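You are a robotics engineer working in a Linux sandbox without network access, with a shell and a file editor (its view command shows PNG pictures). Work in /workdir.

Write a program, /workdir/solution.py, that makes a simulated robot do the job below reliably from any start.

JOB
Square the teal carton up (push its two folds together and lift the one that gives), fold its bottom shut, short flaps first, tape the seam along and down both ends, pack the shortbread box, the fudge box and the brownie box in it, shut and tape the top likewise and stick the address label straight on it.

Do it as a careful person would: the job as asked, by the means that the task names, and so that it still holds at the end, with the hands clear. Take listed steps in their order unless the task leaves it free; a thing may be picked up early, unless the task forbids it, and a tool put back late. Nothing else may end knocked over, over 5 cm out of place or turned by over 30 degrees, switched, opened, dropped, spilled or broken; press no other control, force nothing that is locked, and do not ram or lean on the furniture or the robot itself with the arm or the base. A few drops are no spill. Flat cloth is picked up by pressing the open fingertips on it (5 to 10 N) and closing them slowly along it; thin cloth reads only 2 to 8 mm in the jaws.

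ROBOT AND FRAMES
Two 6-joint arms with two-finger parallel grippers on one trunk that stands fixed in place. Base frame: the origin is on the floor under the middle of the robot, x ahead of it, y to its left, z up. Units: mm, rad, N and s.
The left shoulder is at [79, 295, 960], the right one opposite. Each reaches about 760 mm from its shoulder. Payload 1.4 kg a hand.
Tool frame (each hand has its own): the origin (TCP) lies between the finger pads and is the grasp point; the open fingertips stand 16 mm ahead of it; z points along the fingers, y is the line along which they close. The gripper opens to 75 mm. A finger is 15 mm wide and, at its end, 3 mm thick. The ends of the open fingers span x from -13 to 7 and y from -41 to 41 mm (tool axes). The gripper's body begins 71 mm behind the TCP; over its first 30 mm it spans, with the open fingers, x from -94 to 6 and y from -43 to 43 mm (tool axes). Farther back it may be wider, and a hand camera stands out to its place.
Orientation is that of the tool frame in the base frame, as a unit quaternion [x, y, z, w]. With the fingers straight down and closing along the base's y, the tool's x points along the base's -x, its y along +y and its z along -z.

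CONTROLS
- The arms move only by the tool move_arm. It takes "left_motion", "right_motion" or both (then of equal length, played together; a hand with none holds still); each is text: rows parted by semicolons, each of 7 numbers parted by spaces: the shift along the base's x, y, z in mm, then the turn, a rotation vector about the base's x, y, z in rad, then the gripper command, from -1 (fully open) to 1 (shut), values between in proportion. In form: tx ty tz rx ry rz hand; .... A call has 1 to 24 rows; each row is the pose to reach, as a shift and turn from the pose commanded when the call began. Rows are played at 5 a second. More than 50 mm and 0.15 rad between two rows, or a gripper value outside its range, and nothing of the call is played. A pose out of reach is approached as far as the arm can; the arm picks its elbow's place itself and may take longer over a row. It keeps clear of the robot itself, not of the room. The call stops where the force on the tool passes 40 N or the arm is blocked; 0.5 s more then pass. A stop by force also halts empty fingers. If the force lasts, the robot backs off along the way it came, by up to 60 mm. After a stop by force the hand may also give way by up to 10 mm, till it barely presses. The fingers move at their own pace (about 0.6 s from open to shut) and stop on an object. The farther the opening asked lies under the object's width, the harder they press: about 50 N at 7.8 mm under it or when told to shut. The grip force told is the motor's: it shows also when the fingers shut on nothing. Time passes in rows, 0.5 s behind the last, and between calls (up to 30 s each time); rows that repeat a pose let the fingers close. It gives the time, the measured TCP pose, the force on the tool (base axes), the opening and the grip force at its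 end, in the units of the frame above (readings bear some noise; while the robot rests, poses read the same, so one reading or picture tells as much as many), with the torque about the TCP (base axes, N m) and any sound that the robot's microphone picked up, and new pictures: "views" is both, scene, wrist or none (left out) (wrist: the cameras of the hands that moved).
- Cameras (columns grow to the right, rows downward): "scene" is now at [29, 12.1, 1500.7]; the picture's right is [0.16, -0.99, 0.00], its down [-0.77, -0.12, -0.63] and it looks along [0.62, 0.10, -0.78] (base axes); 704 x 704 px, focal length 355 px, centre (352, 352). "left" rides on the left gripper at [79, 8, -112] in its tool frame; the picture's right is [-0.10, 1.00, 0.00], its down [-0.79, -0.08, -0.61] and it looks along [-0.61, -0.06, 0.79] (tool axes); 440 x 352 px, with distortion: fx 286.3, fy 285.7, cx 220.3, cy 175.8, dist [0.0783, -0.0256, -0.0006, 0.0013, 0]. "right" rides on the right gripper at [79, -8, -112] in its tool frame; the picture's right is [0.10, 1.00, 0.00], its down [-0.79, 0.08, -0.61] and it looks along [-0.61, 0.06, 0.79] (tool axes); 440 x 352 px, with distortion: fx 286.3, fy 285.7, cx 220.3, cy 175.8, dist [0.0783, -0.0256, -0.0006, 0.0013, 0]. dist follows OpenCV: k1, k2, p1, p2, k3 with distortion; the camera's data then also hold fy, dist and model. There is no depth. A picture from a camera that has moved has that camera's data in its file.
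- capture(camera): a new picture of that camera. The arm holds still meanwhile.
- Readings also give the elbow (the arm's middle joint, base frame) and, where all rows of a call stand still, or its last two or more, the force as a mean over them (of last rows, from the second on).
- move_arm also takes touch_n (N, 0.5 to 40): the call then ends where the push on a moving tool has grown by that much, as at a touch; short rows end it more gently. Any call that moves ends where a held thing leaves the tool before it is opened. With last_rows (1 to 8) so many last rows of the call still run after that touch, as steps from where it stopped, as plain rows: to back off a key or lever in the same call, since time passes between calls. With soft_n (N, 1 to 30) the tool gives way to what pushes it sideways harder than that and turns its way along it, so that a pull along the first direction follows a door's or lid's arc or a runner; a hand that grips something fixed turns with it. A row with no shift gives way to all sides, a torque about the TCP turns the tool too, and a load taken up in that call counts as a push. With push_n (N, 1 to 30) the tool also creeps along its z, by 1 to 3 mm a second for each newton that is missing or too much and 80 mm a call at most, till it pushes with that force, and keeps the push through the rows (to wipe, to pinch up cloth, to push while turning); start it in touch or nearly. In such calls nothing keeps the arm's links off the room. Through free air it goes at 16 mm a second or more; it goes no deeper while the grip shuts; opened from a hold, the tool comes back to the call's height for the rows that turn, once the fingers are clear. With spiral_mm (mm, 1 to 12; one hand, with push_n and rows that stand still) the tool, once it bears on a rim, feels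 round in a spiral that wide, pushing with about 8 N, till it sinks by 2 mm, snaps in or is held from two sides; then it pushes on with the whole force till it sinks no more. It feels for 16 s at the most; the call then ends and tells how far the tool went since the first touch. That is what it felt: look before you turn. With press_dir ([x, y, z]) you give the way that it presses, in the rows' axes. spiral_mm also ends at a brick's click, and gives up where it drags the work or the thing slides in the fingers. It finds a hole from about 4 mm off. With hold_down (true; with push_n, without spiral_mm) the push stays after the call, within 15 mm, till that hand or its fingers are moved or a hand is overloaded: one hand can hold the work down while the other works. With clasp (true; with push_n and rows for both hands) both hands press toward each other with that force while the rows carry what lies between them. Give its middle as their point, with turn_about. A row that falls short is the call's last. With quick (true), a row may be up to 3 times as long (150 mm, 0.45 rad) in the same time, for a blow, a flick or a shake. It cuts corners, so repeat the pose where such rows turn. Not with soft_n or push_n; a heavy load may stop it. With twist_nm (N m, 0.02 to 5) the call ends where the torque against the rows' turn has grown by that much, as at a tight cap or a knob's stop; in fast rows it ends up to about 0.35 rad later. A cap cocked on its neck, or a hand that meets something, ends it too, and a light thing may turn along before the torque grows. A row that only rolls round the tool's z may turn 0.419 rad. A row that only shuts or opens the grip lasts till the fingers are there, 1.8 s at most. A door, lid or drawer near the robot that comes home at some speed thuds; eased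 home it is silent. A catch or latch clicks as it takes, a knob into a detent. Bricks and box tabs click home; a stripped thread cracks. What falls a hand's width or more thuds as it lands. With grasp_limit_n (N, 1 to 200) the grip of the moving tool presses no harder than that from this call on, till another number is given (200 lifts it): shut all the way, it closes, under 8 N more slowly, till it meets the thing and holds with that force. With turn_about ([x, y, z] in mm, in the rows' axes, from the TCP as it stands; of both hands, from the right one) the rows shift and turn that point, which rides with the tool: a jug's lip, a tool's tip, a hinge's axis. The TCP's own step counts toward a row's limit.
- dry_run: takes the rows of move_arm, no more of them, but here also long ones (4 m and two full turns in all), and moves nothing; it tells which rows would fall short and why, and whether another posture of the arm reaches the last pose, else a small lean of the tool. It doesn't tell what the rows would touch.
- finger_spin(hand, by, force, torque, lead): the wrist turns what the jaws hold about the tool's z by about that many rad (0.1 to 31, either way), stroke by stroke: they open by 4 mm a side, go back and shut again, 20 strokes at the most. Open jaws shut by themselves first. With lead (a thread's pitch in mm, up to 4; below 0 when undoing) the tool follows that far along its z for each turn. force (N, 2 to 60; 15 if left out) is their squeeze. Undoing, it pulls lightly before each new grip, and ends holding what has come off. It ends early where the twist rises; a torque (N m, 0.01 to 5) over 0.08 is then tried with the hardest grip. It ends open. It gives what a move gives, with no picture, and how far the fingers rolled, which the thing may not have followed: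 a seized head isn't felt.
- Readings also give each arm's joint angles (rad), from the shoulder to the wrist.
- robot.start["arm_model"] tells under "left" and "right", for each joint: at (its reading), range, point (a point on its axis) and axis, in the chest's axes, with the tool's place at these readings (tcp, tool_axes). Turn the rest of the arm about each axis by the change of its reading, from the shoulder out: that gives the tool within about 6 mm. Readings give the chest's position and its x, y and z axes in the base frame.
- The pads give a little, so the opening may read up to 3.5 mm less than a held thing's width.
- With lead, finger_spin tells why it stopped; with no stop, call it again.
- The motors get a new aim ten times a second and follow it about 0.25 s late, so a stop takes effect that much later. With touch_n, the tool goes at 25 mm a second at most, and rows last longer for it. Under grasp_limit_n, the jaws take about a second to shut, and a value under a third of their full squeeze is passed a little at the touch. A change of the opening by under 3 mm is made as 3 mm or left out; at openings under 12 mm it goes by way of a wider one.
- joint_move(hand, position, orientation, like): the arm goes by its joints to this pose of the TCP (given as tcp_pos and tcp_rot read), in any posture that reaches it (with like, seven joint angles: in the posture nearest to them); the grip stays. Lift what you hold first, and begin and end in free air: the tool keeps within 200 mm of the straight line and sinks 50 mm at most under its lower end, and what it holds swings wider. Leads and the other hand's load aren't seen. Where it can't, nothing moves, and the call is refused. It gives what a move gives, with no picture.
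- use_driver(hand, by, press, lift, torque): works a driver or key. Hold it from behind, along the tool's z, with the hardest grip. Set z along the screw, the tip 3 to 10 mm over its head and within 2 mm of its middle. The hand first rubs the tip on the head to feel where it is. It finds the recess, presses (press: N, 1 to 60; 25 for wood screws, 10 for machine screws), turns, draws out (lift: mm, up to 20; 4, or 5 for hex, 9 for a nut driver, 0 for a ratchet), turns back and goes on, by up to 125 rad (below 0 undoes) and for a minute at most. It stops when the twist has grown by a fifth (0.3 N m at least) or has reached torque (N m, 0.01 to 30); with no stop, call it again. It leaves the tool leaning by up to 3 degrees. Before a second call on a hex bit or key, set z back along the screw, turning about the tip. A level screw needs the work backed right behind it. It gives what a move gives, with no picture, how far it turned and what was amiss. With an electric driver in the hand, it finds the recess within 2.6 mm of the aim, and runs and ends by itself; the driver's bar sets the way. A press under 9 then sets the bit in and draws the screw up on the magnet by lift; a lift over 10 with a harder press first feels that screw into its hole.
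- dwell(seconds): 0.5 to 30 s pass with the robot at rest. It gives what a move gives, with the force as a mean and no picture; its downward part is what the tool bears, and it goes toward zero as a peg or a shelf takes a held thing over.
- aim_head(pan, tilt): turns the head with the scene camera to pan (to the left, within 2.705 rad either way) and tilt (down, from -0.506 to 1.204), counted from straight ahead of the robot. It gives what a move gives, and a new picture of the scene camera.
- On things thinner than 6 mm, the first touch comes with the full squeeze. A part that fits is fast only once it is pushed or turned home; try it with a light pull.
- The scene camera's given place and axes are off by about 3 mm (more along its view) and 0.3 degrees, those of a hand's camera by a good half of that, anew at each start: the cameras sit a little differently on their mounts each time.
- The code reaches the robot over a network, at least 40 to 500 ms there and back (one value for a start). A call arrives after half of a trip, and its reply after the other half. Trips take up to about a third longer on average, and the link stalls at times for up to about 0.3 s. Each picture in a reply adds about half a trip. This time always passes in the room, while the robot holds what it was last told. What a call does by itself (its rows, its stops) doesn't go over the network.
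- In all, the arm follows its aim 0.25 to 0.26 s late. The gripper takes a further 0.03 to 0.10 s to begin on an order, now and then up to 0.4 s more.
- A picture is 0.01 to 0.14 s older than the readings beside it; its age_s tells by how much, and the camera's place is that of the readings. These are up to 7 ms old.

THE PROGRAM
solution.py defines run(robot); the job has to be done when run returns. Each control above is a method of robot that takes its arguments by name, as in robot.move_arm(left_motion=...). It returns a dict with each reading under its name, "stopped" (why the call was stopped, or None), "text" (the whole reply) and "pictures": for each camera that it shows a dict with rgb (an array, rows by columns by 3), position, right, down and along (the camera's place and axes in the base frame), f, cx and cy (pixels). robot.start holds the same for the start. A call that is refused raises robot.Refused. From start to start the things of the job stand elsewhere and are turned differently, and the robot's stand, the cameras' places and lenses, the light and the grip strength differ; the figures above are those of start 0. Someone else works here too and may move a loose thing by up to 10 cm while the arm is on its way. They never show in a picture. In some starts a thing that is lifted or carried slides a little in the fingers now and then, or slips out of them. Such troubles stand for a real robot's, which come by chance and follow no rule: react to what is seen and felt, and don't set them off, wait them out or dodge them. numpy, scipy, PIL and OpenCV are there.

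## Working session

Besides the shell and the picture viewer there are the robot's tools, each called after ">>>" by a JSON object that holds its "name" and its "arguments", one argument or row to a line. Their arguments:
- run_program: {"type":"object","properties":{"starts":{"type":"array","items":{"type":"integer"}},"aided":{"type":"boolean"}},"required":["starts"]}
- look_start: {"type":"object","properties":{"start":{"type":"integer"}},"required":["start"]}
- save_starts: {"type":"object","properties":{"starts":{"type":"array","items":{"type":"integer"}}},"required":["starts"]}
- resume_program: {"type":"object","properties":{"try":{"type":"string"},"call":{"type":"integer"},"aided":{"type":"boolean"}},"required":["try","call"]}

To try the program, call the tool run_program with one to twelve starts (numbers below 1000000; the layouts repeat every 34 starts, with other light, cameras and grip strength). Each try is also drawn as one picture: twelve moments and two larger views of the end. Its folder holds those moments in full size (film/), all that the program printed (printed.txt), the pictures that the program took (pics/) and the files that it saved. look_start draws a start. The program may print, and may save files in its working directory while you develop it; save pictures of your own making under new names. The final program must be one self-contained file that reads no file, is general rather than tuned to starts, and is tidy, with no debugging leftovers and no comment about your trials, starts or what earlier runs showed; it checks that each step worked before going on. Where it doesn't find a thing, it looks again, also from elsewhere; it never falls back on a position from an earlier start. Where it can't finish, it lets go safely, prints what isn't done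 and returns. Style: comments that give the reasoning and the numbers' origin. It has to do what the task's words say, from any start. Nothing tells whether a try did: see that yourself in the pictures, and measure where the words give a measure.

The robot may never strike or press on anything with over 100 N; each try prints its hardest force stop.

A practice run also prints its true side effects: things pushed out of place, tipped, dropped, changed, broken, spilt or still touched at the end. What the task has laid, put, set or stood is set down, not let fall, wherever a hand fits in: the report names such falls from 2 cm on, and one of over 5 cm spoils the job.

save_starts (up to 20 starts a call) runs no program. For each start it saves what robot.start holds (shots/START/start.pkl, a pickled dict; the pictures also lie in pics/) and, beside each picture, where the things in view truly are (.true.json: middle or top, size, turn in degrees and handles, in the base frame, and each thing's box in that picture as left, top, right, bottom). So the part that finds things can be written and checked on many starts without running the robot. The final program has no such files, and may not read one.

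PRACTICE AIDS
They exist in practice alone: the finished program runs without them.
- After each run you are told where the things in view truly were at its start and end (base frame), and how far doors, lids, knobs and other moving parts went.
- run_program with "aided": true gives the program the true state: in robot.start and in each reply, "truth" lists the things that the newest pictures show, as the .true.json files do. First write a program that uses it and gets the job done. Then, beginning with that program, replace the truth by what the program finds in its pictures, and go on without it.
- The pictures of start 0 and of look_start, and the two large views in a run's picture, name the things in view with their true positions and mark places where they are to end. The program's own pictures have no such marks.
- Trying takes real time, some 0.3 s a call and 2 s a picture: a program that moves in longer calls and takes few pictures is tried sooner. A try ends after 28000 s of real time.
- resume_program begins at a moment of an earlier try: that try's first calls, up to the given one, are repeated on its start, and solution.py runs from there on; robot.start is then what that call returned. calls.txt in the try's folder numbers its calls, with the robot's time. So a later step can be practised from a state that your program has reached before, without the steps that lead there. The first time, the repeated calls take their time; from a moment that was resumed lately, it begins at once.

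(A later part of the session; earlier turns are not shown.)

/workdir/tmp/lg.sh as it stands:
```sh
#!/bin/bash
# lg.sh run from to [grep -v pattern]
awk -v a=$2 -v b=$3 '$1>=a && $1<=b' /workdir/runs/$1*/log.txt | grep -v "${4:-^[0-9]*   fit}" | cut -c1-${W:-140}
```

```bash
cd /workdir; sed -n 420,705p v2/h_job.py
```

```text
        self.c = folded(c, [wall], max(0.58 * angle, c.flaps[upper_end(c), wall]))
        self.hold(hand, CARD, 'flap')
        rest, loose, away = bend_keys(c, wall, (*v[:2], self.c.flaps[upper_end(c), wall] / 0.58), side)[8:]
        arms.move(15, **{hand: [rest, loose, loose, away]})
        if caught:
            raise Trouble('a flap could not be bent')
        self.see_carton()

    def fold_short(self):
        """Both short flaps are pushed far into the carton, so that they come to rest level."""
        arms, c = self.arms, self.c
        v = plan_short(c, self.things())[0]
        self.reach(**{hand: short_key(c, hand, 0, 0, v) for hand in HANDS})
        self.carton_unmoved()
        push, aim, lever = np.full(2, SHORT_NM * 1000 / LEVER), np.full(2, rad(42)), np.full(2, LEVER)
        arms.move(10, **{hand: [short_key(c, hand, rad(24), 0, v), short_key(c, hand, aim[0], 0.8 * push[0], v)] for hand in HANDS})
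        passed = [np.zeros(2)] * 4
        for turn in range(20):
            angle, reach = np.transpose([short_state(c, hand, arms.pose(hand)[0]) for hand in HANDS])
            passed.append(angle.copy())
            if ((angle > OVERBENT - rad(5)) | (angle < passed[-5] + rad(2))).all():  # the boxes may stop a flap a little sooner
                break
            if angle.mean() < rad(60):  # so far the pushes are mostly level, and any difference would slide the carton
                angle[:] = angle.mean()
            push = np.clip(push + 4 * (aim - angle) * (turn > 0), 2, np.where(angle > rad(125), 6, 9))
            aim, lever = np.minimum(angle + rad(13), OVERBENT), np.clip(lever + (LEVER - reach) / 2, 42, 75)
            arms.move(10, **{hand: short_key(c, hand, aim[i], push[i], v, lever[i]) for i, hand in enumerate(HANDS)})
        arms.wait(8)
        keys = {hand: [short_key(c, hand, rad(a), 0, v) for a in (125, 100, 70)] for hand in HANDS}
        arms.move(20, **{hand: k + [k[-1].but(70 * Z)] for hand, k in keys.items()})
        if angle.min() < rad(110):
            raise Trouble('a short flap did not go down')
        self.c = folded(c, HANDS, np.pi / 2).but(shear=np.pi / 2).moved_to(c.middle)
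        self.see_carton()

    def fold(self):
        self.attempt(self.centre)
        for wall in HANDS:
            self.attempt(self.bend, wall)
        self.attempt(lambda: (self.centre(2), self.fold_short()))
        self.attempt(self.centre)
        for wall in long_walls(self.c)[::-1]:
            self.attempt(self.bend, wall)

    # ---- taping

    def pivot_gun(self, to):
        self.reach(right=plan_pivot(self.places['tape gun'], to, self.blocks('tape gun'))[0][0].but(70 * Z, width=48))
        before = self.places['tape gun']
        self.look_again('right', 'tape gun')
        # The handle's ends hardly show from here, so only what is seen across it counts.
        along = heading(before[2])
        self.places['tape gun'] -= ((self.places['tape gun'] - before) @ along) * along
        keys = plan_pivot(self.places['tape gun'], to, self.blocks('tape gun'))[0]
        self.arms.move(15, right=[keys[0].but(up * Z, width=48) for up in (50, 0)])
        self.arms.jaws('right', 0, grasp_limit_n=200)
        self.hold('right', HANDLE.size[1], 'tape gun')
        self.arms.move(20, right=keys)
        self.arms.jaws('right', 48)
        self.arms.move(right=keys[-1].but(80 * Z, width=48))
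        self.places['tape gun'] = to

    def see_grip(self):
        """How the gun lies in the jaws: it may slide along and across them and turn about their line."""
        view, (tip, R) = self.eyes.look('right'), self.arms.pose('right')

        def grip(v):
            return WORK_GRIP[0] + (v[0], 0, v[1]), spin(1, v[2]) @ WORK_GRIP[1]

        def stage(v):
            G = R @ grip(v)[1].T
            return gun_parts(tip - G @ grip(v)[0], G)
        v, shares = refine([view], stage, ZERO, (5, 4, 0.06), (30, 20, 12, 8), 2.5)
        self.grip = WORK_GRIP
        return v, shares

    def take_gun(self):
        if norm((self.places['tape gun'] - self.gun_work) / (25, 25, 0.2)) > 1:
            self.pivot_gun(self.gun_work)
        self.reach(right=gun_key(*gun_at(*self.places['tape gun'])).but(80 * Z, width=48, weight=0))
        self.look_again('right', 'tape gun')
        key = gun_key(*gun_at(*self.places['tape gun']))
        self.arms.move(15, right=[key.but(up * Z, width=48, weight=0) for up in (50, 0)])
        self.arms.jaws('right', 0, grasp_limit_n=200)
        self.hold('right', HANDLE.size[1], 'tape gun')
        self.arms.move(18, right=[key.but(weight=2.5)] + [key.but(up * Z) for up in (10, 20, 100)])
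        self.hold('right', HANDLE.size[1], 'tape gun')
        self.grip = WORK_GRIP

    def put_gun(self):
        key = gun_key(*gun_at(*self.places['tape gun']), self.grip)
        travel(self.arms, self.blocks('tape gun'), {'right': gun_held(self.grip)}, right=key.but(80 * Z))
        self.arms.move(10, right=[key.but(10 * Z), key, key.but(weight=0)])
        free = key.but(width=48, weight=0)
        self.arms.move(20, right=[free] * 3 + [free.but(90 * Z)])
        self.grip = None

    def shut_long(self):
        """The left hand's two fingertips press both long flaps down, and keep them there."""
        keys = plan_seam(self.c, self.things('tape gun'))
        travel(self.arms, self.blocks('tape gun'), left=keys[0].but(40 * Z, force=ZERO))
        self.arms.move(10, left=keys[0].but(force=ZERO))
        self.arms.move(8, left=keys)
        self.c = folded(self.c, WALLS, np.pi / 2)
        seen, share = fit_carton(self.eyes.look(), self.c, 20, 0.1)
        if share < 0.4:
            raise Trouble('the long flaps are not shut')
        self.c = seen

    def run_tape(self):
        """Up the right end, along the seam and down the left end; the roller's touches tell where the faces are."""
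        arms, c, things = self.arms, self.c, self.things('tape gun')
        roller, first, press = Roller(arms, c, self.grip), rad(85), -5 * Z
        for gap in (15, 6):
            roller.go(-WALL - gap, -LEG, first, free='xz')
        roller.go(-WALL, -LEG, first, 3.5 * X, 'z')
        start = roller.place()[0]
        roller.go(start, -25, first, 3.5 * X, 'z')
        roller.go(start, -2, first, 3.5 * X)
        # It is lifted round the corner, since pressing on that would push the carton away.
        roller.go(start - 1, -2, first)
        for x, z, force in ((0, 18, ZERO), (16, 18, ZERO), (16, ROLLER, press / 2), (16, ROLLER, press)):
            roller.go(start + x, z, first + x / 460, force, 'x')
        for x, pitch in ((-75, 95), (-45, 105)):
            roller.go(x, ROLLER, rad(pitch), press, 'x')
        # The tape holds the flaps now; the left hand makes way, and steadies the carton against the tape's pull.
        off = arms.goal['left'].but(force=ZERO)
        arms.move(8, left=[off, off.but(30 * Z)])
        steady = plan_steady(c, things)[0]
        off = steady.but(force=ZERO)
        travel(arms, things + c.blocks(), left=off.but(25 * Z))
        arms.move(6, left=[off, steady])
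        end = start + 2 * WALL
        for x, pitch in ((0, rad(118)), (40, rad(132)), (75, LAST_PITCH)):
            roller.go(x, ROLLER, pitch, press, 'x')
        top = roller.place()[2] - ROLLER
        roller.go(end - 24, ROLLER, LAST_PITCH, press)
        for x, z, free in ((-22, 15, 'x'), (4, 15, 'xz'), (4, -10, 'xz')):
            roller.go(end + x, top + z, LAST_PITCH, free=free)
        for z in (-10, -18, -26):
            roller.go(end, top + z, LAST_PITCH, -2.5 * X, 'z')
            wall = roller.place()[0]
            roller.go(wall, top + z, LAST_PITCH, -4 * X, 'z')
            if roller.place()[2] < top - 2:
                break
            roller.go(end + 4, top + z, LAST_PITCH)  # it has climbed onto the lid
        end = wall
        for z in (-30, 2 - LEG):
            roller.go(end, top + z, LAST_PITCH, -4 * X)
        # Tipping the gun back brings its blade onto the tape.
        roller.heard = ''
        for pitch in rad([138, 130, 122, 114, 106]):
            roller.go(end, top + 2 - LEG, pitch, -4 * X)
            if 'snap' in roller.heard:
                break
        roller.go(end + 10, -LEG, pitch + rad(8))
        roller.go(WALL + 40, -LEG, pitch + rad(8))
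        roller.go(WALL + 40, 60, rad(110), step=15)
        roller.go(-200, 70, rad(80), step=25)
        arms.move(left=[off, off.but(30 * Z)])
        self.park('left')

    def tape(self):
        self.attempt(self.take_gun, look=lambda: self.locate('tape gun'))
        ready = tape_key(self.c, vec(-WALL - 50, 0, -LEG), rad(80))
        travel(self.arms, self.blocks('tape gun'), {'right': gun_held()}, right=ready)
        self.see_grip()
        self.shut_long()
        self.run_tape()
        self.put_gun()
        self.see_carton()

    def put_gun_back(self):
        self.attempt(self.pivot_gun, self.gun_home, look=lambda: self.locate('tape gun'))

    # ---- turning over and packing

    def see_tumbled(self, *states):
        """Lying and standing, the carton has nearly the same outline; a second view from elsewhere tells them apart."""
        self.park(blocks=[b for c in states for b in c.blocks()])
        view = self.eyes.look()
        states = [fit_carton(view, c, 90, 0.5)[0] for c in states]
        side = self.look_at(*states[0].middle[:2], 110, 380, [view.eye], [b for c in states for b in c.blocks()])
        self.c = max(states, key=lambda c: side.likeness(carton_parts(c), lambda points: points[None], 3)[0])
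        self.see_carton()

    def lay_down(self):
        c = self.c
        to = c.but(turns=2, yaw=self.station[2] - rad(16)).moved_to(self.station + (5, 30, 0))  # so that a hand gets at its upper flap
        keys = plan_lay_down(c, to, self.things())[0]
        self.reach(**{hand: k[0] for hand, k in keys.items()})
        self.carton_unmoved()
        self.arms.move(8, **{hand: k[1:3] for hand, k in keys.items()})
        self.c = to
        self.arms.move(4, **{hand: k[3] for hand, k in keys.items()})
        self.arms.wait(1.5)
        self.arms.move(4, **{hand: k[4] for hand, k in keys.items()})
        self.arms.move(8, **{hand: k[5:] for hand, k in keys.items()})

    def stand_upright(self):
        to = self.c.but(turns=3, yaw=self.station[2]).moved_to(self.station)
        hand, keys, *_ = plan_upright(self.c, to, self.things())
        self.grip_flap(hand, keys)
        self.arms.move(15, **{hand: keys[3:10]})
        self.c = to
        self.hold(hand, CARD, 'flap')
        self.arms.move(6, **{hand: keys[10]})
        self.arms.move(15, **{hand: keys[11:12] * 2 + keys[12:]})

    def turn_over(self):
        self.choose_station(self.places['tape gun'][1])
        for turns, tumble in ((1, self.lay_down), (2, self.stand_upright)):
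            def look():
                self.see_tumbled(*[self.c.but(turns=now).moved_to(self.c.middle) for now in (turns, turns + 1)])

            def quarter_turn():
                if self.c.turns == turns:
                    tumble()
                    look()
                if self.c.turns == turns:
                    raise Trouble('the carton did not turn over')
            self.attempt(quarter_turn, look=look)

    def pack_box(self, name):
        arms, c = self.arms, self.c
        ends = [-self.packed['fudge box']] if name == 'brownie box' else [1, -1]
        for _ in range(4):
            box = box_at(name, *self.places[name])
            (take, end), v, margin = plan_pack(c, box, name, ends, self.things(name))
            if margin.min() > 5:
                break
            self.relay(name, disc(c.middle, 150, 400))
        self.grab('right', name, lambda box: pack_grip(box, name, take, *v))
        keys = [k.but(weight=1.0) for k in pack_keys(c, name, end, *v)]
        travel(arms, self.blocks(name), {'right': box_held(box, pack_grip(box, name, take, *v))}, right=keys[0])
        arms.settle('right')
        arms.move(10, right=keys[1:])
        self.hold('right', box.size[1], name)
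        keys = [k.but(weight=0, width=box.size[1] + 7) for k in keys[::-1]]
        self.carried.clear()
        arms.move(12, right=keys[:1] * 4 + keys[1:])
        del self.places[name]
        self.packed[name] = end
        self.see_carton()

    def pack(self):
        self.attempt(self.centre)
        for name in BOXES:
            self.attempt(self.pack_box, name, look=lambda: (self.see_carton(), self.locate(name)))

    # ---- labelling

    def take_label(self):
        self.locate('label')
        label = label_at(*self.places['label'])
        side, dip, _ = plan_label(label, self.c, self.things('label') + solid('label', self.places['label'])[:1])
        key = pinch_key(label, side, dip)
        self.reach(left=key.but(-40 * key.R[:, 2]))
        self.arms.move(8, left=key)
        self.arms.jaws('left', 0, grasp_limit_n=200)
        self.arms.move(6, left=peel_keys(label, key))
        return side

    def stick_label(self):
        side = self.attempt(self.take_label)
        keys = lay_keys(self.c, side, LAYING)
        self.reach(held={'left': vec([[0, 0, z, 25] for z in (25, 60)])}, left=keys[0])
        self.arms.move(5, left=keys[1:])
        keys = [k.but(width=10) for k in lay_keys(self.c, side, ((78, 8), (100, 10), (120, 50)))]
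        self.arms.move(5, left=keys[:1] * 3 + keys[1:])
        self.smooth_label()

    def smooth_label(self):
        place = label_place(self.c)
        points = [place.at(x, 0, 0) for x in (30, 0, -30)]
        hand, keys, _ = plan_press(points, [0] * 3, 26, self.things(), [(self.c.yaw - 0.3, self.c.yaw + 0.3)], ['left'])
        self.reach(**{hand: keys[0].but(30 * Z)})
        for key in keys:
            self.arms.move(8, **{hand: [key.but(15 * Z), key, key.but(force=-6 * Z), key.but(force=-6 * Z), key, key.but(15 * Z)]})
        self.see_carton()

    def steps(self):
        return [('look the table over', lambda: self.attempt(self.survey, look=self.find_flat, tries=3)), ('make room', self.make_room), ('square the carton up', self.square),
                ('fold the bottom', self.fold), ('tape the bottom', self.tape), ('turn the carton over', self.turn_over),
                ('pack the boxes', self.pack), ('fold the top', self.fold), ('tape the top', self.tape),
                ('put the tape gun back', self.put_gun_back), ('stick the label on', self.stick_label)]
```

```bash
cd /workdir; cat v2/g_pack.py; cat v2/f_tape.py
```

```text
# ----------------------------------------------------------------- packing

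SLOTS = {'shortbread box': (28, 39, rad(14)), 'fudge box': (47, -24, 0), 'brownie box': (52, -24, 0)}
GRIP_DEPTH = 14.0  # fingertips under a box's top: any deeper and the wrist would come between the flaps


def box_key(box, way, along, pitch, width=0.0, depth=None):
    """The jaws across a box, so far from its middle; way says toward which end the camera points."""
    ahead, up = way * box.R[:, 0], box.R[:, 2]
    R = axes(ahead * np.sin(pitch) - up * np.cos(pitch), x=ahead)
    return Key(box.middle + along * ahead + (box.size[2] / 2 - (depth or box.size[2] - 13)) * up, R, width)


def box_held(box, key):
    """Balls that cover a box in the hand."""
    points = [box.at(x, y, 0) for x in np.linspace(-1, 1, 4) * (box.size[0] / 2 - 12) for y in (-12, 12)]
    return np.column_stack([(points - key.p) @ key.R, np.full(8, box.size[2] / 2)])


def slot(c, name, end):
    """A box's place in the carton. All lie flat, since the short flaps are bent down to 38 mm over the floor.

    The fingers thicken by 16 degrees, so the first box is leant to get it near the far wall.
    """
    along, across, lean = SLOTS[name]
    length, size = c.R[:, 0], vec(BOXES[name])
    middle = c.middle + end * along * length + across * cross(Z, length)
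    middle[2] = TABLE + 2 * CARD + size[2] / 2 + 25 * lean + 1
    return Block(middle, spin(2, c.yaw) @ spin(0, lean), size)


def pack_keys(c, name, end, out, pitch):
    """Down between the flaps, the fingertips so far out from the carton's middle toward the camera's side."""
    place, length, width = slot(c, name, end), c.R[:, 0], cross(Z, c.R[:, 0])
    key = pack_grip(place, name, end, out, pitch, 0)
    lengthwise, across = [((c.middle - place.middle) @ a) * a for a in (length, width)]
    entry = from_vector(rad(16) * length) @ spin(2, c.yaw) @ place.R.T @ key.R  # the wrist can't point straight down so high
    return [key.but(178 * Z + 0.4 * lengthwise + 0.7 * across, R=entry), key.but(120 * Z + 0.1 * lengthwise + 0.6 * across),
            key.but(85 * Z + 0.5 * across), key.but(50 * Z), key]


def pack_grip(box, name, way, out, pitch, width=75.0):
    return box_key(box, way, out - SLOTS[name][0], pitch, width, GRIP_DEPTH)


def plan_pack(c, box, name, ends, things):
    def margins(way, v):
        grip = pack_grip(box, name, way[0], *v)
        return np.r_[rate({'right': [grip, grip.but(45 * Z)]}, things + c.blocks()),
                     rate({'right': pack_keys(c, name, way[1], *v)[::2]}, things), 40 - abs(v[0] - 40)]
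    return best_of(margins, [((take, end), [40, 0.27], [36, 0.22], [50, 0.36]) for take in (1, -1) for end in ends], 25)


def pick_key(box, way, along, pitch, skew, lean):
    """A far box is taken askew; it turns into the jaws as they shut."""
    key = box_key(box, way, along, pitch, 75)
    return key.but(R=spin(2, skew) @ from_vector(lean * box.R[:, 0]) @ key.R)


def plan_pick(hand, box, things):
    """The best grip on a box, as nearly square as reach allows."""
    def margins(way, v):
        grip = pick_key(box, way, *v)
        return np.r_[rate({hand: [grip, grip.but(35 * Z)]}, things, spare=60), 45 - 15 * abs(v[1]), 45 - 2 * abs(v[0] - 12 * v[1])]
    for skew, lean in ((0, 0), (0.2, 0), (0.38, 0.08)):
        choices = [(way, [12 * pitch, pitch, s, t], [-18, -0.87, -skew, -lean], [18, 0.7, skew, lean])
                   for way in (1, -1) for pitch in (-0.8, -0.3, 0.3, 0.7) for s in {-skew, skew} for t in {-lean, lean}]
        plan = best_of(margins, choices, 40, 2)
        if plan[2].min() > 15:
            break
    return plan


def rake_keys(box, turn, dip):
    """The fingertips reach just over a box's far edge; their slanting backs then wedge it along."""
    ahead = box.R[:, 1] * np.sign(box.R[0, 1])
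    z = heading(azimuth(ahead) + turn, dip)
    R = axes(z, y=cross(Z, z))
    edge = box.middle + box.size[1] / 2 * ahead + box.size[2] / 2 * Z - 7 * R[:, 0]
    way = (-20, 45, 0), (8, 8, 0), (7, -8, 1), (-10, -12, 1.5), (-45, -12, 1.5), (-30, 5, 0), (-30, 45, 0)
    return [Key(edge + x * ahead + z * Z, R, max(0, 30 - 60 * abs(turn)), force * R[:, 0]) for x, z, force in way]


def plan_rake(box, things):
    def margins(hand, v):
        return np.r_[rate({hand: rake_keys(box, *v)[:5:2]}, things, spare=25) + (0, 15, 0, 0), 30 * v[1], 30 - 30 * abs(v[0])]
    return best_of(margins, [(hand, [-0.3 * SIDE[hand], 0.6], [-0.6, 0.5], [0.6, 1.2]) for hand in HANDS], 60)


def plan_spot(box, name, hand, grip, things, corner, keep_clear):
    """Where to put a box down, if possible so that the right hand can take it from there for packing."""
    spots = [Block((x, y, box.middle[2]), spin(2, yaw), box.size) for x in np.arange(corner[0] + 40, 600, 20)
             for y in np.arange(corner[1], 330, 20) for yaw in rad(np.arange(0, 360, 20))]
    outline = vec([[spot.at(x, y, 0) for x in np.linspace(-0.5, 0.5, 4) * box.size[0] for y in (-26, 26)] for spot in spots])
    room = np.min([b.distance(outline).min(1) - 8 for b in things + keep_clear] + [outline[..., 0].min(1) - corner[0] + 10], 0)
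    spots, room = [s for s, r in zip(spots, room) if r > 0], room[room > 0]
    puts = [box_key(spot, *grip, 75) for spot in spots]
    takes = [[pack_grip(spot, name, way, 40, 0.25) for spot in spots] for way in (1, -1)]

    def reach(hand, keys):
        return 100 * np.minimum(solve(hand, keys)[2], solve(hand, [k.but(45 * Z) for k in keys])[2])

    def worth(put, take):
        return np.minimum(put, 25) + 5 * np.minimum(put - 8, 0) + np.clip(take, -60, 25)

    def closely(i):
        put = rate({hand: [puts[i], puts[i].but(45 * Z)]}, things, spare=60).min()
        take = max(rate({'right': [keys[i], keys[i].but(45 * Z)]}, things).min() for keys in takes)
        return worth(min(room[i], put), take)
    rough = worth(np.minimum(room, reach(hand, puts)), np.maximum(*[reach('right', keys) for keys in takes])) + 0.02 * np.minimum(room, 80)
    i = max(np.argsort(-rough)[:80], key=closely)
    return spots[i], closely(i)


def plan_relay(box, name, things, corner, keep_clear):
    """Hand, grip and new place for a box; None if neither hand gets hold of it."""
    plans = []
    for hand in HANDS:
        way, v, margin = plan_pick(hand, box, things)
        if margin.min() > 0:
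            spot, worth = plan_spot(box, name, hand, (way, *v[:2]), things, corner, keep_clear)
            plans.append((worth + 2 * min(margin.min(), 20), hand, way, v, spot))
    return max(plans, key=lambda plan: plan[0], default=None)


# ------------------------------------------------------------------ taping

ROLLER = 12.0
GUN_BALLS = vec([[x, 29, 0, 19] for x in (-280, -250, -220, -190)] + [[0, 0, z, 13] for z in (-17, 17)] + [[-40, 22, 0, 30]]
                + [[-113 + 25 * np.cos(a), 58 + 25 * np.sin(a), 0, 38] for a in rad(np.arange(0, 360, 60))])


def gun_grip(lean, way, along):
    """Fingertips and tool axes, in the gun's axes, for a grip on its handle; way 1 has the camera toward the nose."""
    return vec(along - 235, 29, -17), axes(vec(np.sin(lean), 0, -np.cos(lean)), x=way * X)


WORK_GRIP = gun_grip(rad(10), 1, 52)


def gun_key(roller, G, grip=WORK_GRIP, force=ZERO):
    p, R = roller + G @ grip[0], G @ grip[1]
    return Key(p, R, 0, force, cross(roller - p, force) / 1000, GUN_WEIGHT, (GUN_CENTRE - grip[0]) @ grip[1])


def gun_held(grip=WORK_GRIP):
    return np.column_stack([(GUN_BALLS[:, :3] - grip[0]) @ grip[1], GUN_BALLS[:, 3]])


def pivot_keys(place, to, way, lean):
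    """The gun is turned and slid where it lies."""
    p, R = gun_grip(lean, way, 40)
    return [Key(roller + G @ p + 3 * Z, G @ R) for roller, G in (gun_at(*now) for now in np.linspace(place, to, 9))]


def plan_pivot(place, to, blocks):
    def margins(way, v):
        keys = [k.but(width=48) for k in pivot_keys(place, to, way, *v)[::4]]
        return np.r_[rate({'right': keys + [k.but(70 * Z) for k in keys[::2]]}, blocks, spare=40), 40 - 30 * abs(v[0])]
    way, v, margin = best_of(margins, [(way, [0], [-0.6], [0.6]) for way in (1, -1)], 25)
    return pivot_keys(place, to, way, *v), margin


STATION = vec(470, -130)  # where both arms reach the standing carton best


def work_place(place, blocks):
    """The wrist can't roll to the working grip until the gun's nose points well to the left; a far gun comes nearer too."""
    def worth(to):
        key = gun_key(*gun_at(*to))
        nose = min(b.distance(gun_at(*to)[0]) for b in blocks) - 10
        return merit(np.r_[rate({'right': [key, key.but(100 * Z)]}, blocks, spare=40), nose]) - norm((to - place) * (0.08, 0.08, 8))
    # It also makes way for the carton, by 90 mm at most: the table goes on for at least 115 mm beyond it.
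    ys = np.maximum(np.minimum(place[1] + vec(0, 35, 70), STATION[1] - 295), place[1] - 90)
    return max((vec(place[0] - x, y, yaw) for x in (0, 35, 70) for y in set(ys) for yaw in rad(np.arange(35, 100, 8))), key=worth)


def gun_axes(ahead, pitch):
    """The gun standing on its roller; at a pitch over a right angle its handle leans ahead."""
    nose, side = ahead * np.cos(pitch) - Z * np.sin(pitch), cross(Z, ahead)
    return np.column_stack([nose, cross(side, nose), side])


def lid(c):
    """The middle of the seam on a standing carton whose upper flaps are shut."""
    return c.middle + (RIM['long'] + CARD / 2) * Z


WALL = LONG / 2 + CARD + ROLLER  # from the middle of the seam to the roller on an end wall
LEG = 50.0  # of tape down each end
LAST_PITCH = rad(146)  # at less than 135 degrees the blade meets the far wall


def tape_axes(c):
    """x along the seam, toward the left end, and z up."""
    return axes(Z, x=-c.R[:, 0])


def tape_key(c, at, pitch, force=ZERO, grip=WORK_GRIP):
    """The roller at a place and with a force, both in the seam's axes."""
    F = tape_axes(c)
    return gun_key(lid(c) + F @ at, gun_axes(F[:, 0], pitch), grip, F @ force)


def seam_key(c, dip, angle):
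    """The left hand's fingertips, one on each long flap 60 mm from its crease, near the left end."""
    p = lid(c) - 60 * c.R[:, 0] + (60 * np.cos(angle) + 7 * np.cos(dip)) * Z
    width = min(75, SHORT + CARD - 120 * np.sin(angle))
    return Key(p, axes(heading(c.yaw, dip), y=cross(Z, c.R[:, 0])), width, -14 * np.sin(angle) * Z)


def plan_seam(c, things):
    def keys(dip):
        return [seam_key(c, dip, angle) for angle in rad([40, 52, 64, 76, 90])]
    return keys(max(rad([50, 46, 42, 38, 34]), key=lambda dip: 20 * dip + min(15, rate({'left': keys(dip)}, things).min())))


def steady_key(c, v):
    """The left hand presses on the far flap, clear of the gun."""
    along, aside, turn, dip, roll = v
    z = heading(c.yaw + turn, dip)
    R = axes(z, y=cross(Z, z)) @ spin(2, roll)
    return Key(lid(c) - along * c.R[:, 0] + aside * cross(Z, c.R[:, 0]) + R @ (np.clip(3 * R[2], -1, 1) * (7, 3, 0)), R, 0, -13 * Z)


def plan_steady(c, things):
    keys = [tape_key(c, vec(x, 0, z), pitch, -4 * Z) for x, z, pitch in ((0, ROLLER, rad(118)), (WALL + 10, 18, LAST_PITCH), (WALL, -LEG, LAST_PITCH))]
    body, gun = [c.body()], gun_held()

    def margins(_, v):
        key = steady_key(c, v)
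        hand = arm_balls('left', solve('left', [key])[0], np.zeros(1))[0]
        gap = min((cdist(k.p + gun[:, :3] @ k.R.T, hand) - RADII - gun[:, 3:]).min() for k in keys)
        return np.r_[rate({'left': [key] * 3, 'right': keys}, things, lambda i: body, 25), gap]
    choices = [(None, [70, 55, -0.55, 0.55, roll], [20, 40, -1.2, 0.45, -2], [80, 58, 0.3, 1.3, 2]) for roll in (-1.3, -0.5, 0.3)]
    _, v, margin = best_of(margins, choices, 150)
    return steady_key(c, v), margin


class Roller:
    """Leads the gun's roller by the joints' readings, in the seam's axes, and listens to the tape."""

    def __init__(self, arms, c, grip):
        self.arms, self.c, self.grip = arms, c, grip
        self.offset, self.heard = np.zeros(3), ''

    def place(self):
        tip, R = self.arms.pose('right')
        return (tip - R @ self.grip[1].T @ self.grip[0] - lid(self.c)) @ tape_axes(self.c)

    def go(self, x, z, pitch, force=ZERO, free='', step=8):
        """What the roller misses across the seam, and along the axes named free, is made up for in the next move."""
        aim = vec(x, 0, z)
        key = tape_key(self.c, aim + self.offset, pitch, force, self.grip)
        try:
            self.arms.move(step, right=key)
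        except Short:
            # The robot keeps its arms apart by their commanded poses, and that of the left arm rises as it presses less.
            self.arms.move(step, left=self.arms.goal['left'].but(force=self.arms.goal['left'].force / 2))
            self.arms.move(step, right=key)
        self.offset -= 0.6 * (self.place() - aim) * ['x' in free, True, 'z' in free]
        self.heard += ''.join(line for line in self.arms.reading['text'].splitlines() if line.startswith('heard'))


# ---------------------------------------------------------------- labelling

LABEL_ASIDE = 42.0  # from the seam, on the flap toward the robot, as the leaflet shows it
# The fingertips' way as the label is laid: back from where its far end is to lie, and up from the lid.
LAYING = ((61, 70), (61, 52), (62, 44), (68, 35), (73, 24), (77, 12), (78, 5))


def pinch_key(label, side, dip):
    """The jaws above and below the label's overhanging end, 12 mm in."""
    return Key(label.at(-33, 0, -2), axes(heading(azimuth(label.R[:, 0]), dip), x=side * label.R[:, 1]), 26)


def peel_keys(label, key):
    return [key.but(label.R @ vec(shift), width=0) for shift in ((-5, 0, 10), (-10, 0, 25), (-30, 0, 55), (-50, 0, 75))]


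def label_place(c):
    return Block(lid(c) - LABEL_ASIDE * cross(Z, c.R[:, 0]), spin(2, c.yaw), (90, 56, 0.3))


def lay_keys(c, side, way):
    """The label hangs from the jaws; its far end sticks first, and the rest is lowered without slack."""
    place = label_place(c)
    R = axes(heading(c.yaw, rad(30)), x=side * place.R[:, 1])
    return [Key(place.at(45 - back, 0, up), R) for back, up in way]


def plan_label(label, c, things):
    def margins(side, v):
        key = pinch_key(label, side, *v)
        return np.r_[rate({'left': [key.but(-40 * key.R[:, 2]), key, peel_keys(label, key)[-1]]}, things + [c.body()], spare=30),
                     rate({'left': lay_keys(c, side, LAYING[::6])}, things, lambda i: [c.body()], 30), 30 - 60 * abs(v[0] - 0.42)]
    side, v, margin = best_of(margins, [(side, [0.42], [0.25], [0.55]) for side in (1, -1)], 20)
    return side, v[0], margin


def press_keys(points, turns, width, force, v):
    """The fingertips side by side on level surfaces, pressing down; the hand turns with the thing it presses on."""
    way, dip = v
    R = axes(heading(way, dip), y=heading(way + np.pi / 2))
    return [Key(p + 7 * np.cos(dip) * Z, spin(2, turn) @ R, width, force) for p, turn in zip(points, turns)]


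def plan_press(points, turns, width, blocks, ways, hands=HANDS):
    """The hand and its keys for pressing on these points; ways are the ranges of the azimuths in which it may point."""
    def margins(hand, v):
        keys = press_keys(points[::len(points) - 1], turns[::len(turns) - 1], width, -6 * Z, v)
        return np.r_[rate({hand: keys + [k.but(40 * Z, force=ZERO) for k in keys]}, blocks, spare=25, table=False), 30 * v[1]]
    choices = [(hand, [(low + high) / 2, dip], [low, 0.6], [high, 1.5]) for hand in hands for low, high in ways for dip in (0.85, 1.3)]
    hand, v, margin = best_of(margins, choices, 50)
    return hand, press_keys(points, turns, width, ZERO, v), margin
```

```bash
cd /workdir; cat v2/b_arms.py; cat v2/c_things.py
```

```text
# ------------------------------------------------------------------ motion
# The joints are springs with dry friction. Both were measured from the readings:
# a row is commanded beyond its aim by the friction's lag and by the deflection
# that makes the wanted force, so forces need no sensor.

STIFFNESS = vec(80, 80, 80, 10, 10, 10)  # N m / rad
LAG = vec(4.5, 13, 10, 11, 9, 8) / 1000  # rad


class Short(Trouble):
    """A row was not played to its end."""


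class Key:
    """A pose to pass, the jaws' opening there, and the force (N) and torque (N m) to exert.

    weight (N) is what the hand carries besides, at centre in the tool's axes.
    """

    weight, centre = 0.0, ZERO

    def __init__(self, p, R, width=0.0, force=ZERO, torque=ZERO, weight=0.0, centre=ZERO):
        self.p, self.R, self.width = vec(p), R, float(width)
        self.force, self.torque, self.weight, self.centre = vec(force), vec(torque), weight, centre

    def load(self):
        lift = self.weight * Z
        return np.concatenate([self.force + lift, self.torque + cross(self.R @ self.centre, lift) / 1000])

    def but(self, shift=ZERO, **changes):
        return Key(**{**vars(self), 'p': self.p + shift, **changes})

    def towards(self, other, part):
        mix = {k: v + (getattr(other, k) - v) * part for k, v in vars(self).items() if k != 'R'}
        return Key(R=from_vector(to_vector(other.R @ self.R.T) * part) @ self.R, **mix)


def solve(hand, keys):
    """Joint angles at the keys, those to command for the keys' forces, and the room left to the limits."""
    q, room = inverse(hand, vec([k.p for k in keys]), vec([k.R for k in keys]))
    load = vec([k.load() for k in keys])
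    if not load.any():
        return q, q, room
    aim = q + (jacobian(hand, q) @ load[..., None])[..., 0] / STIFFNESS
    # The elbow must not be commanded through the stretched posture, at 0.24 rad.
    limit = np.minimum(np.minimum(aim - RANGE[:, 0], RANGE[:, 1] - aim).min(-1), aim[:, 2] - 0.35)
    return q, aim, np.minimum(room, limit)


class Arms:
    """Both arms, moved in true poses: the readings are corrected by the joints' zero errors."""

    def __init__(self, robot):
        self.robot = robot
        self.reading = dict(robot.start)
        self.zero = {h: np.zeros(6) for h in HANDS}
        self.bias = {h: np.zeros(6) for h in HANDS}
        self.commanded, self.goal, self.drift = {}, {}, {}
        for hand in HANDS:
            self.restart(hand, self.opening(hand))

    def restart(self, hand, width):
        """Take the measured pose as the commanded one, as the robot does after a stop."""
        R = Rotation.from_quat(self.reading[hand + '_tcp_rot']).as_matrix()
        self.commanded[hand] = vec(self.reading[hand + '_tcp_pos']), R
        self.goal[hand] = Key(*self.pose(hand), width)
        self.drift[hand] = np.zeros(6)

    def note(self, reply):
        self.reading.update(reply)
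        return reply

    def read_joints(self, hand):
        j, s = self.reading[hand + '_joint angles'], SIDE[hand]
        return vec(-s * j[0], j[1], j[3], j[4], s * (j[5] - np.pi / 2), -s * j[6])

    def joints(self, hand):
        return self.read_joints(hand) + self.zero[hand]

    def pose(self, hand):
        return forward(hand, self.joints(hand))

    def opening(self, hand):
        return self.reading[hand + '_grip_width']

    def push(self, hand):
        """The force at the fingertips, from how far the joints are sprung; the wrist's tell it best."""
        q, aim, _ = solve(hand, [self.goal[hand]])
        torque = STIFFNESS * (aim[0] - self.joints(hand))
        doubt = STIFFNESS * LAG
        return np.linalg.lstsq(jacobian(hand, q[0])[:, :3] / doubt[:, None], torque / doubt, rcond=None)[0]

    def wait(self, seconds):
        self.note(self.robot.dwell(seconds=seconds))

    def rows(self, hand, keys):
        """TCP poses to command for the keys, and which way each joint's friction then acts."""
        q, aim, room = solve(hand, [self.goal[hand]] + keys)
        if room[1:].min() < min(room[0], 0) - 0.02:
            raise Trouble('a pose is out of the %s arm\'s reach' % hand)
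        drift = [self.drift[hand]]
        for change in np.diff(q, axis=0):
            drift.append(np.clip(drift[-1] + change / 0.003, -1, 1))
        aim = aim[1:] - self.zero[hand] + self.bias[hand] + vec(drift[1:]) * LAG
        p, R = forward(hand, np.clip(aim, RANGE[:, 0] + 0.01, RANGE[:, 1] - 0.01))
        return p - AHEAD * R[..., 2], R, drift[1:]

    def move(self, step=35.0, options=None, **paths):
        """Take one or both hands through their keys, in step with each other, at most step mm a row."""
        paths = {h: [p] if isinstance(p, Key) else list(p) for h, p in paths.items()}
        count = max(map(len, paths.values()))
        paths = {h: [self.goal[h]] + p + p[-1:] * (count - len(p)) for h, p in paths.items()}
        pieces = np.ones(count)
        for keys in paths.values():
            for i, (a, b) in enumerate(zip(keys, keys[1:])):
                pieces[i] = max(pieces[i], norm(b.p - a.p) / step, norm(to_vector(b.R @ a.R.T)) * 300 / step,
                                norm(b.force - a.force) / 2.5, abs(b.width - a.width) / 20)
        paths = {h: [a.towards(b, (j + 1) / n) for a, b, n in zip(keys, keys[1:], np.ceil(pieces - 1e-6))
                     for j in range(int(n))] for h, keys in paths.items()}
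        rows = {h: list(zip(*self.rows(h, keys), keys)) for h, keys in paths.items()}
        self.keep_within_limits(rows)
        for first in range(0, len(next(iter(rows.values()))), 24):
            self.play({h: r[first:first + 24] for h, r in rows.items()}, options or {})

    def keep_within_limits(self, rows):
        """Halve the rows that would pass move_arm's 50 mm or 0.15 rad."""
        i = 0
        while i < len(next(iter(rows.values()))):
            before = {h: r[i - 1][:2] if i else self.commanded[h] for h, r in rows.items()}
            steps = {h: (r[i][0] - before[h][0], to_vector(r[i][1] @ before[h][1].T)) for h, r in rows.items()}
            if all(norm(shift) < 49 and norm(turn) < 0.148 for shift, turn in steps.values()):
                i += 1
                continue
            for h, (shift, turn) in steps.items():
                rows[h].insert(i, (before[h][0] + shift / 2, from_vector(turn / 2) @ before[h][1]) + rows[h][i][2:])

    def play(self, rows, options):
        motion = {}
        for hand, part in rows.items():
            p0, R0 = self.commanded[hand]
            lines = [(*(p - p0), *to_vector(R @ R0.T), np.clip(1 - k.width / 37.5, -1, 1)) for p, R, _, k in part]
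            motion[hand + '_motion'] = ';'.join(' '.join('%.4f' % v for v in line) for line in lines)
        reply = self.note(self.robot.move_arm(**motion, **options))
        short = re.findall(r'(\w+) hand out of reach.*?row (\d+).*?short by ([\d.]+) mm and ([\d.]+) rad', reply['text'])
        for hand, part in rows.items():
            part = [self.commanded[hand]] + part[:min([int(row) for _, row, *_ in short], default=24)]
            (p0, R0, *_), (p, R, self.drift[hand], self.goal[hand]) = part[-2:]
            # A row that falls short is the call's last, and stays commanded as far as it got.
            turn = to_vector(R0 @ R.T)
            back = min(1, sum((float(mm) + 300 * float(angle)) / (norm(p0 - p) + 300 * norm(turn) + 0.1) for h, _, mm, angle in short if h == hand))
            self.commanded[hand] = p + back * (p0 - p), from_vector(back * turn) @ R
            if reply['stopped']:
                self.restart(hand, self.goal[hand].width)
        if reply['stopped']:
            raise Trouble(reply['stopped'])
        if short:
            raise Short(next(line for line in reply['text'].splitlines() if 'out of reach' in line))

    def jaws(self, hand, width, **options):
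        """Open or shut one hand where it is, and give the fingers time to arrive."""
        self.move(options=options, **{hand: [self.goal[hand].but(width=width)] * 3})

    def settle(self, *hands):
        """In free air, take out what the joints still miss of their goal."""
        for hand in hands:
            miss = solve(hand, [self.goal[hand]])[0][0] - self.joints(hand)
            self.bias[hand] = np.clip(self.bias[hand] + 0.7 * miss, -0.03, 0.03)


# ---------------------------------------------------------------- planning

# The robot's column, plate and shoulders, as large as dry_run shows it to take them, less 8 mm.
BODY = [Block((0, 0, 1200), np.eye(3), (110, 110, 700)), Block((0, 0, 849), np.eye(3), (340, 960, 30))] + [
    Block(shoulder(hand), np.eye(3), (120, 110, 200)) for hand in HANDS]


def clearance(balls, blocks, spare=0.0):
    """Least gap between the arm and the blocks, sparing the first mm of the fingers."""
    keep = BEHIND >= spare
    gaps = [(b.distance(balls[..., keep, :]) - RADII[keep]).min() for b in blocks]
    # A sheet of card may pass between the balls: then there are some close to both of its faces.
    for sheet in (b for b, gap in zip(blocks, gaps[:]) if b.size[2] < 5 and gap < 16):
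        local = (balls - sheet.middle) @ sheet.R
        inset = (sheet.size[:2] / 2 - abs(local[..., :2])).min(-1)
        gaps.append(-np.minimum(*[np.where(abs(local[..., 2] - side) < 9, inset, -99).max(-1) for side in (-9, 9)]).max())
    return min(gaps, default=99.0)


def rate(paths, blocks, work=None, spare=20.0, table=True):
    """Margins (mm) of hands' paths: to joint limits (100 mm a rad), things, the work and each other.

    work(i) gives the blocks that are being handled, as they stand at key i.
    """
    margins, aimed = [], []
    for hand, keys in paths.items():
        q, aim, room = solve(hand, keys)
        width = vec([k.width for k in keys])
        balls = arm_balls(hand, q, width)
        margins += [100 * room.min(), clearance(balls, blocks + BODY)]
        if table:
            margins.append((balls[..., 2] - RADII - TABLE)[:, BEHIND >= spare].min() + 10)
        if work:
            margins.append(min(clearance(b, work(i), spare) for i, b in enumerate(balls)) + 10)
        # The robot keeps its arms apart by their commanded poses, not by the true ones.
        aimed.append((balls, balls if aim is q else arm_balls(hand, aim, width)))
        # It takes an arm for blocked that stays some 120 mm behind its command.
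        margins.append(125 - norm(aimed[-1][1] - balls)[:, 0].max())
    if len(aimed) == 2:
        margins.append(min(arm_gap(a, b) for a, b in zip(*aimed)) - 15)
    return vec(margins)


def merit(margins):
    """A soft minimum, so that every narrow margin counts and none beyond some 40 mm does."""
    return -8 * np.logaddexp.reduce(-np.append(margins, 45) / 8)


def best(margins_of, first, low, high, rounds=250):
    """The numbers within bounds that give the widest margins, by a random climb from a first guess."""
    rng = np.random.default_rng(0)
    low, high = vec(low), vec(high)
    x = np.clip(vec(first), low, high)
    top = merit(margins_of(x))
    for i in range(rounds):
        if top > 33:
            break
        width = (high - low) * 0.35 * 0.15 ** (i / rounds) * (rng.random(len(x)) < max(0.4, 1.5 / len(x)))
        trial = np.clip(x + width * rng.standard_normal(len(x)), low, high)
        value = merit(margins_of(trial)) if width.any() else top
        if value > top:
            x, top = trial, value
    return x, margins_of(x)


def best_of(margins_of, choices, rounds=80, tried=3):
    """The best of several ways, each given as (way, first guess, low, high); the most promising are refined."""
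    choices = sorted(choices, key=lambda choice: -merit(margins_of(choice[0], vec(choice[1]))))
    found = []
    for way, *bounds in choices[:tried]:
        found.append((way, *best(lambda v: margins_of(way, v), *bounds, rounds)))
        if merit(found[-1][2]) > 25:
            break
    return max(found, key=lambda plan: merit(plan[2]))


def route(hand, start, goal, blocks, held=None, other=None):
    """Joint angles along a clear way from one key to another, or None.

    held are balls (tool axes: x, y, z, radius) of what the hand carries, other the balls of the other arm.
    """
    (q0, q1), _, _ = solve(hand, [start, goal])
    radii = RADII if held is None else np.r_[RADII, held[:, 3]]

    def gaps(q):
        balls = arm_balls(hand, q, np.full(len(q), max(start.width, goal.width)))
        if held is not None:
            p, R = forward(hand, q)
            balls = np.concatenate([balls, p[:, None] + held[:, :3] @ R.transpose(0, 2, 1)], 1)
        d = [balls[..., 2] - TABLE] + [b.distance(balls) for b in blocks + BODY]
        if other is not None:
            d.append((cdist(balls.reshape(-1, 3), other) - RADII).min(1).reshape(len(q), -1) - 15)
        return (np.min(d, 0) - radii).min(1), balls

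    def through(vias):
        stops = [q0] + vias + [q1]
        counts = [2 + int(abs((b - a) * (550, 550, 400, 300, 250, 200)).max() / 25) for a, b in zip(stops, stops[1:])]
        q = np.vstack([q0] + [np.linspace(a, b, n)[1:] for a, b, n in zip(stops, stops[1:], counts)])
        gap, balls = gaps(q)
        gone = np.r_[0, np.cumsum(norm(np.diff(balls, axis=0)).max(1))]
        # Near its two ends the way may be as narrow as they are.
        spare = gap - np.minimum(30, np.minimum(gap[0] + 0.15 * gone, gap[-1] + 0.15 * (gone[-1] - gone)) - 3)
        return spare.min(), q, gone, vias, spare.argmin(), np.searchsorted(np.cumsum(vec(counts) - 1), spare.argmin())

    def near(key, shift):
        q, room = inverse(hand, key.p + shift, key.R)
        return [q] if room > 0.03 else []

    def varied(q, spread, lift):
        q = q + rng.normal(0, spread, 6) - rng.uniform(0, lift) * vec(0, 1, 0, 0, 0, 0)
        return np.clip(q, np.maximum(RANGE[:, 0] + 0.1, (-9, -9, 0.6, -9, -9, -9)), RANGE[:, 1] - 0.1)

    rng = np.random.default_rng(1)
    tries = [[]] + [near(start, h * Z) + near(goal, h * Z) for h in (60, 130)]
    tries += [near(start, -h * start.R[:, 2]) + near(goal, -h * goal.R[:, 2]) for h in (50, 100)]
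    found = None
    for i in range(400):
        if i < len(tries):
            vias = tries[i]
        elif i < 70:
            ends = [near(k, rng.normal(0, 35, 3) + rng.uniform(0, 90) * Z - rng.uniform(0, 70) * k.R[:, 2]) for k in (start, goal)]
            vias = ends[0] + [varied((q0 + q1) / 2, 0.25, 0.6)] * (rng.random() < 0.6) + ends[1]
        else:  # the best way so far is bent where it is narrowest
            _, q, _, vias, narrowest, leg = found
            size = rng.uniform(0.03, 0.25)
            vias = vias[:leg] + [varied(q[narrowest], size, size)] + vias[leg:]
            if len(vias) > 1 and rng.random() < len(vias) / 6:
                del vias[rng.choice([k for k in (leg - 1, leg + 1) if 0 <= k < len(vias)])]
        way = through(vias)
        if found is None or way[0] > found[0]:
            found = way
        if found[0] >= -i / 40:
            break
    return found[1:3] if found[0] > -14 else None


def travel(arms, blocks, held=None, step=42.0, **goals):
    """Take hands through free air to their goals: together where they keep apart, else one by one."""
    held = held or {}

    def balls(hand, key):
        return arm_balls(hand, solve(hand, [key])[0], vec([key.width]))[0]

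    def keys(hand, way, count=None):
        q, gone = way
        count = count or 1 + int(gone[-1] / step)
        parts = np.arange(1, count + 1) / count
        p, R = forward(hand, np.column_stack([np.interp(parts * gone[-1], gone, j) for j in q.T]))
        return [arms.goal[hand].towards(goals[hand], f).but(p=a, R=b) for f, a, b in zip(parts, p, R)]

    if len(goals) == 2:
        ways = {h: route(h, arms.goal[h], goals[h], blocks, held.get(h)) for h in HANDS}
        if all(ways.values()) and not held:
            count = 1 + int(max(w[1][-1] for w in ways.values()) / step)
            paths = {h: keys(h, ways[h], count) for h in HANDS}
            gap = [arm_gap(*([balls(h, paths[h][i])] for h in HANDS)) for i in range(count)]
            if min(gap) > min(40, gap[0] - 3, gap[-1] - 3):
                return arms.move(step=49, **paths)
    for order in (list(goals), list(goals)[::-1])[:len(goals)]:
        now, ways = dict(arms.goal), {}
        for hand in order:
            other = HANDS[hand == 'left']
            ways[hand] = route(hand, now[hand], goals[hand], blocks, held.get(hand), balls(other, now[other]))
            now[hand] = goals[hand]
        if all(ways.values()) and (len(goals) == 1 or arm_gap([balls(order[0], goals[order[0]])], [balls(order[1], arms.goal[order[1]])]) > 15):
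            for hand in order:
                arms.move(step=49, **{hand: keys(hand, ways[hand])})
            return None
    raise Trouble('no clear way for the arm')


# ------------------------------------------------------------------ things

LONG, SHORT, CARD, FLAP = 210.0, 150.0, 3.5, 76.0  # the carton's inside, its card and its flaps
RIM = {'long': 50.5, 'short': 47.0}  # the flaps' creases, from the middle of the walls
WALLS = ('front', 'left', 'back', 'right')
BOTTOM, TOP = -1, 1
BOXES = {'shortbread box': (120, 50, 38), 'fudge box': (90, 48, 32), 'brownie box': (75, 52, 36)}
GUN_WEIGHT, GUN_CENTRE = 4.6, vec(-135, 45, 0)


class Carton:
    """The carton as twelve panels.

    Its own axes are x along the front wall, y toward its top and z toward the back wall; the origin
    is the middle of the front wall's inner face. shear is the angle between front and left wall (near
    zero when flat), flaps[end, wall] how far a flap is folded in. It rests on the table after so many
    quarter turns about x: lying, bottom up, lying on its back wall, upright.
    """

    def __init__(self, x, y, yaw, turns=0, shear=rad(2), flaps=None):
        self.x, self.y, self.yaw, self.turns, self.shear = x, y, yaw, turns, shear
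        self.flaps = dict(flaps or {(end, wall): 0.0 for end in (BOTTOM, TOP) for wall in WALLS})

    def but(self, **changes):
        return Carton(**{**vars(self), **changes})

    @property
    def R(self):
        return spin(2, self.yaw) @ spin(0, -self.turns * np.pi / 2)

    @property
    def origin(self):
        height = (CARD, RIM['long'] + FLAP, CARD + SHORT * np.sin(self.shear), RIM['long'] + CARD / 2)[self.turns]
        return vec(self.x, self.y, TABLE + height)

    @property
    def rise(self):
        """From the front wall to the back wall, in the carton's own axes."""
        return SHORT * vec(np.cos(self.shear), 0, np.sin(self.shear))

    @property
    def middle(self):
        return self.at(*self.rise / 2)

    def at(self, *local):
        return self.origin + self.R @ vec(local)

    def moved_to(self, middle):
        x, y = vec(self.x, self.y) + middle[:2] - self.middle[:2]
        return self.but(x=x, y=y)

    def own_panels(self):
        up = self.rise / SHORT
        side = cross(up, Y)
        walls = {'front': (ZERO, -Z), 'back': (self.rise, Z),
                 'left': (self.rise / 2 - LONG / 2 * X, side), 'right': (self.rise / 2 + LONG / 2 * X, -side)}
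        panels = {}
        for wall, (inner, out) in walls.items():
            width, rim = (LONG, RIM['long']) if wall in ('front', 'back') else (SHORT, RIM['short'])
            middle = inner + out * CARD / 2
            panels[wall] = Block(middle, axes(out, y=Y), (width + CARD, 2 * rim, CARD))
            for end in (BOTTOM, TOP):
                c, s = np.cos(self.flaps[end, wall]), np.sin(self.flaps[end, wall])
                along = end * c * Y - s * out
                R = axes(c * out + end * s * Y, y=along)
                panels[end, wall] = Block(middle + end * rim * Y + along * FLAP / 2, R, (width - 6, FLAP, CARD))
        return panels

    def panels(self):
        origin, R = self.origin, self.R
        return {name: b.placed(origin, R) for name, b in self.own_panels().items()}

    def blocks(self):
        return list(self.panels().values())

    def body(self):
        """The walls and what they enclose, as one block."""
        return Block(self.middle, self.R, (LONG + 2 * CARD, 2 * RIM['long'] + CARD, SHORT + 2 * CARD))


def upper_end(c):
    return BOTTOM if c.turns == 1 else TOP


def flat_at(x, y, yaw):
    return Carton(0, 0, yaw).moved_to(vec(x, y))


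def box_at(name, x, y, yaw):
    return Block((x, y, TABLE + BOXES[name][2] / 2), spin(2, yaw), BOXES[name])


# The gun's own axes: x from handle to nose, y toward the side with the roll, z off the table
# when it lies there; the origin is the middle of its roller.
HANDLE = Block((-235, 29, 0), np.eye(3), (120, 22, 32))
GUN = [HANDLE, Block((-113, 58, 0), np.eye(3), (104, 104, 58)), Block((-30, 16, 0), np.eye(3), (84, 56, 58))]


def gun_at(x, y, yaw):
    """The roller and axes of the gun lying with its centre of gravity at x, y."""
    return vec(x, y, TABLE + 29) - spin(2, yaw) @ GUN_CENTRE, spin(2, yaw)


def label_at(x, y, yaw):
    """The label on its feeder, whose edge it overhangs by 20 mm toward -x."""
    return Block((x, y, TABLE + 75), spin(2, yaw), (90, 56, 0.3))


def tray_at(x, y, yaw, height=16):
    """The wooden tray of another job, to the left."""
    return Block((x, y, TABLE + height / 2), spin(2, yaw), (260, 190, height))


def solid(name, place):
    """The blocks that a thing at its place takes up."""
    if name in BOXES:
        return [box_at(name, *place)]
    if name == 'tape gun':
        return [block.placed(*gun_at(*place)) for block in GUN]
    if name == 'label':
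        label = label_at(*place)
        return [Block(label.at(38, 0, -37.5), label.R, (118, 120, 75)), label]
    return [tray_at(*place, 105)]  # with the biscuits that stand on it


DEPTH = 400.0  # of the free part of the table; behind it the leaflets lean back


def leaflets(edge):
    return Block((edge + DEPTH + 60, 0, TABLE + 130), spin(1, rad(23)), (10, 2000, 290))
```

```bash
cd /workdir; W=150 tmp/lg.sh 084_start24 76 135 XXX; ls runs/084_start24/look_00[89]* ; sed -n 80,92p runs/084_start24/calls.txt | cut -c1-200
```

```text
79   carton 12 0.99 468,-138 y-90 t0 s2 f0,0,0,0 true 476,-130 y-90 t0 s2 f0,0,0,0
79 calib 468,-141 y-91 t0 s2 f0,0,0,0 true 473,-130 y-91 t0 s2 f0,0,0,0 100,100,100,100,100,100,100,100,100,100,98,88,97,100,100,100,94 [ 1.  -0.2 -0.
79 ===== 1 make room 202.5
79 RELAY brownie box
79    plan_relay (22, 'right', 1, [-0.04, -0.8, -0.38, 0.04], '428,118,758')
81   fit right 20 647,-108,-90 0.70 0.76
81 again right brownie box 647,-108,-90 true 641,-105,758,-86,0
83   hold brownie box 52.0
84   hold brownie box 51.8
86   hold brownie box 51.4
88 PRINT trying again: the brownie box has moved
88 LET_GO
94   fit left 30 445,104,-11 0.55 0.89
97   fit right 30 450,126,122 0.45 0.87
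101   fit left 30 427,83,12 0.42 0.85
105   fit right 30 445,115,8 0.29 0.88
109   fit left 30 433,106,6 0.54 0.81
113   fit right 30 665,-388,-80 0.00 0.96
131 locate brownie box 445,104,-11 true 432,122,779,169,42
131 ===== 2 square the carton up 344.6
133   carton 30 0.99 467,-138 y-89 t0 s2 f0,0,0,0 true 475,-130 y-89 t0 s2 f0,0,0,0
133 SWING
133 PRY_FLAP
133    plan_pry 38,39,28,48,29,83,30,38,18,24,34
runs/084_start24/look_0081.pkl
runs/084_start24/look_0088.pkl
runs/084_start24/look_0092.pkl
runs/084_start24/look_0094.pkl
runs/084_start24/look_0097.pkl
80 215.4 s move_arm
81 215.5 s capture
82 217.4 s move_arm
83 221.4 s move_arm
84 222.8 s move_arm
85 227.0 s move_arm
86 229.1 s move_arm
87 231.9 s move_arm
88 232.0 s capture
89 234.3 s move_arm
90 239.7 s move_arm
91 241.1 s move_arm
92 241.2 s capture
```

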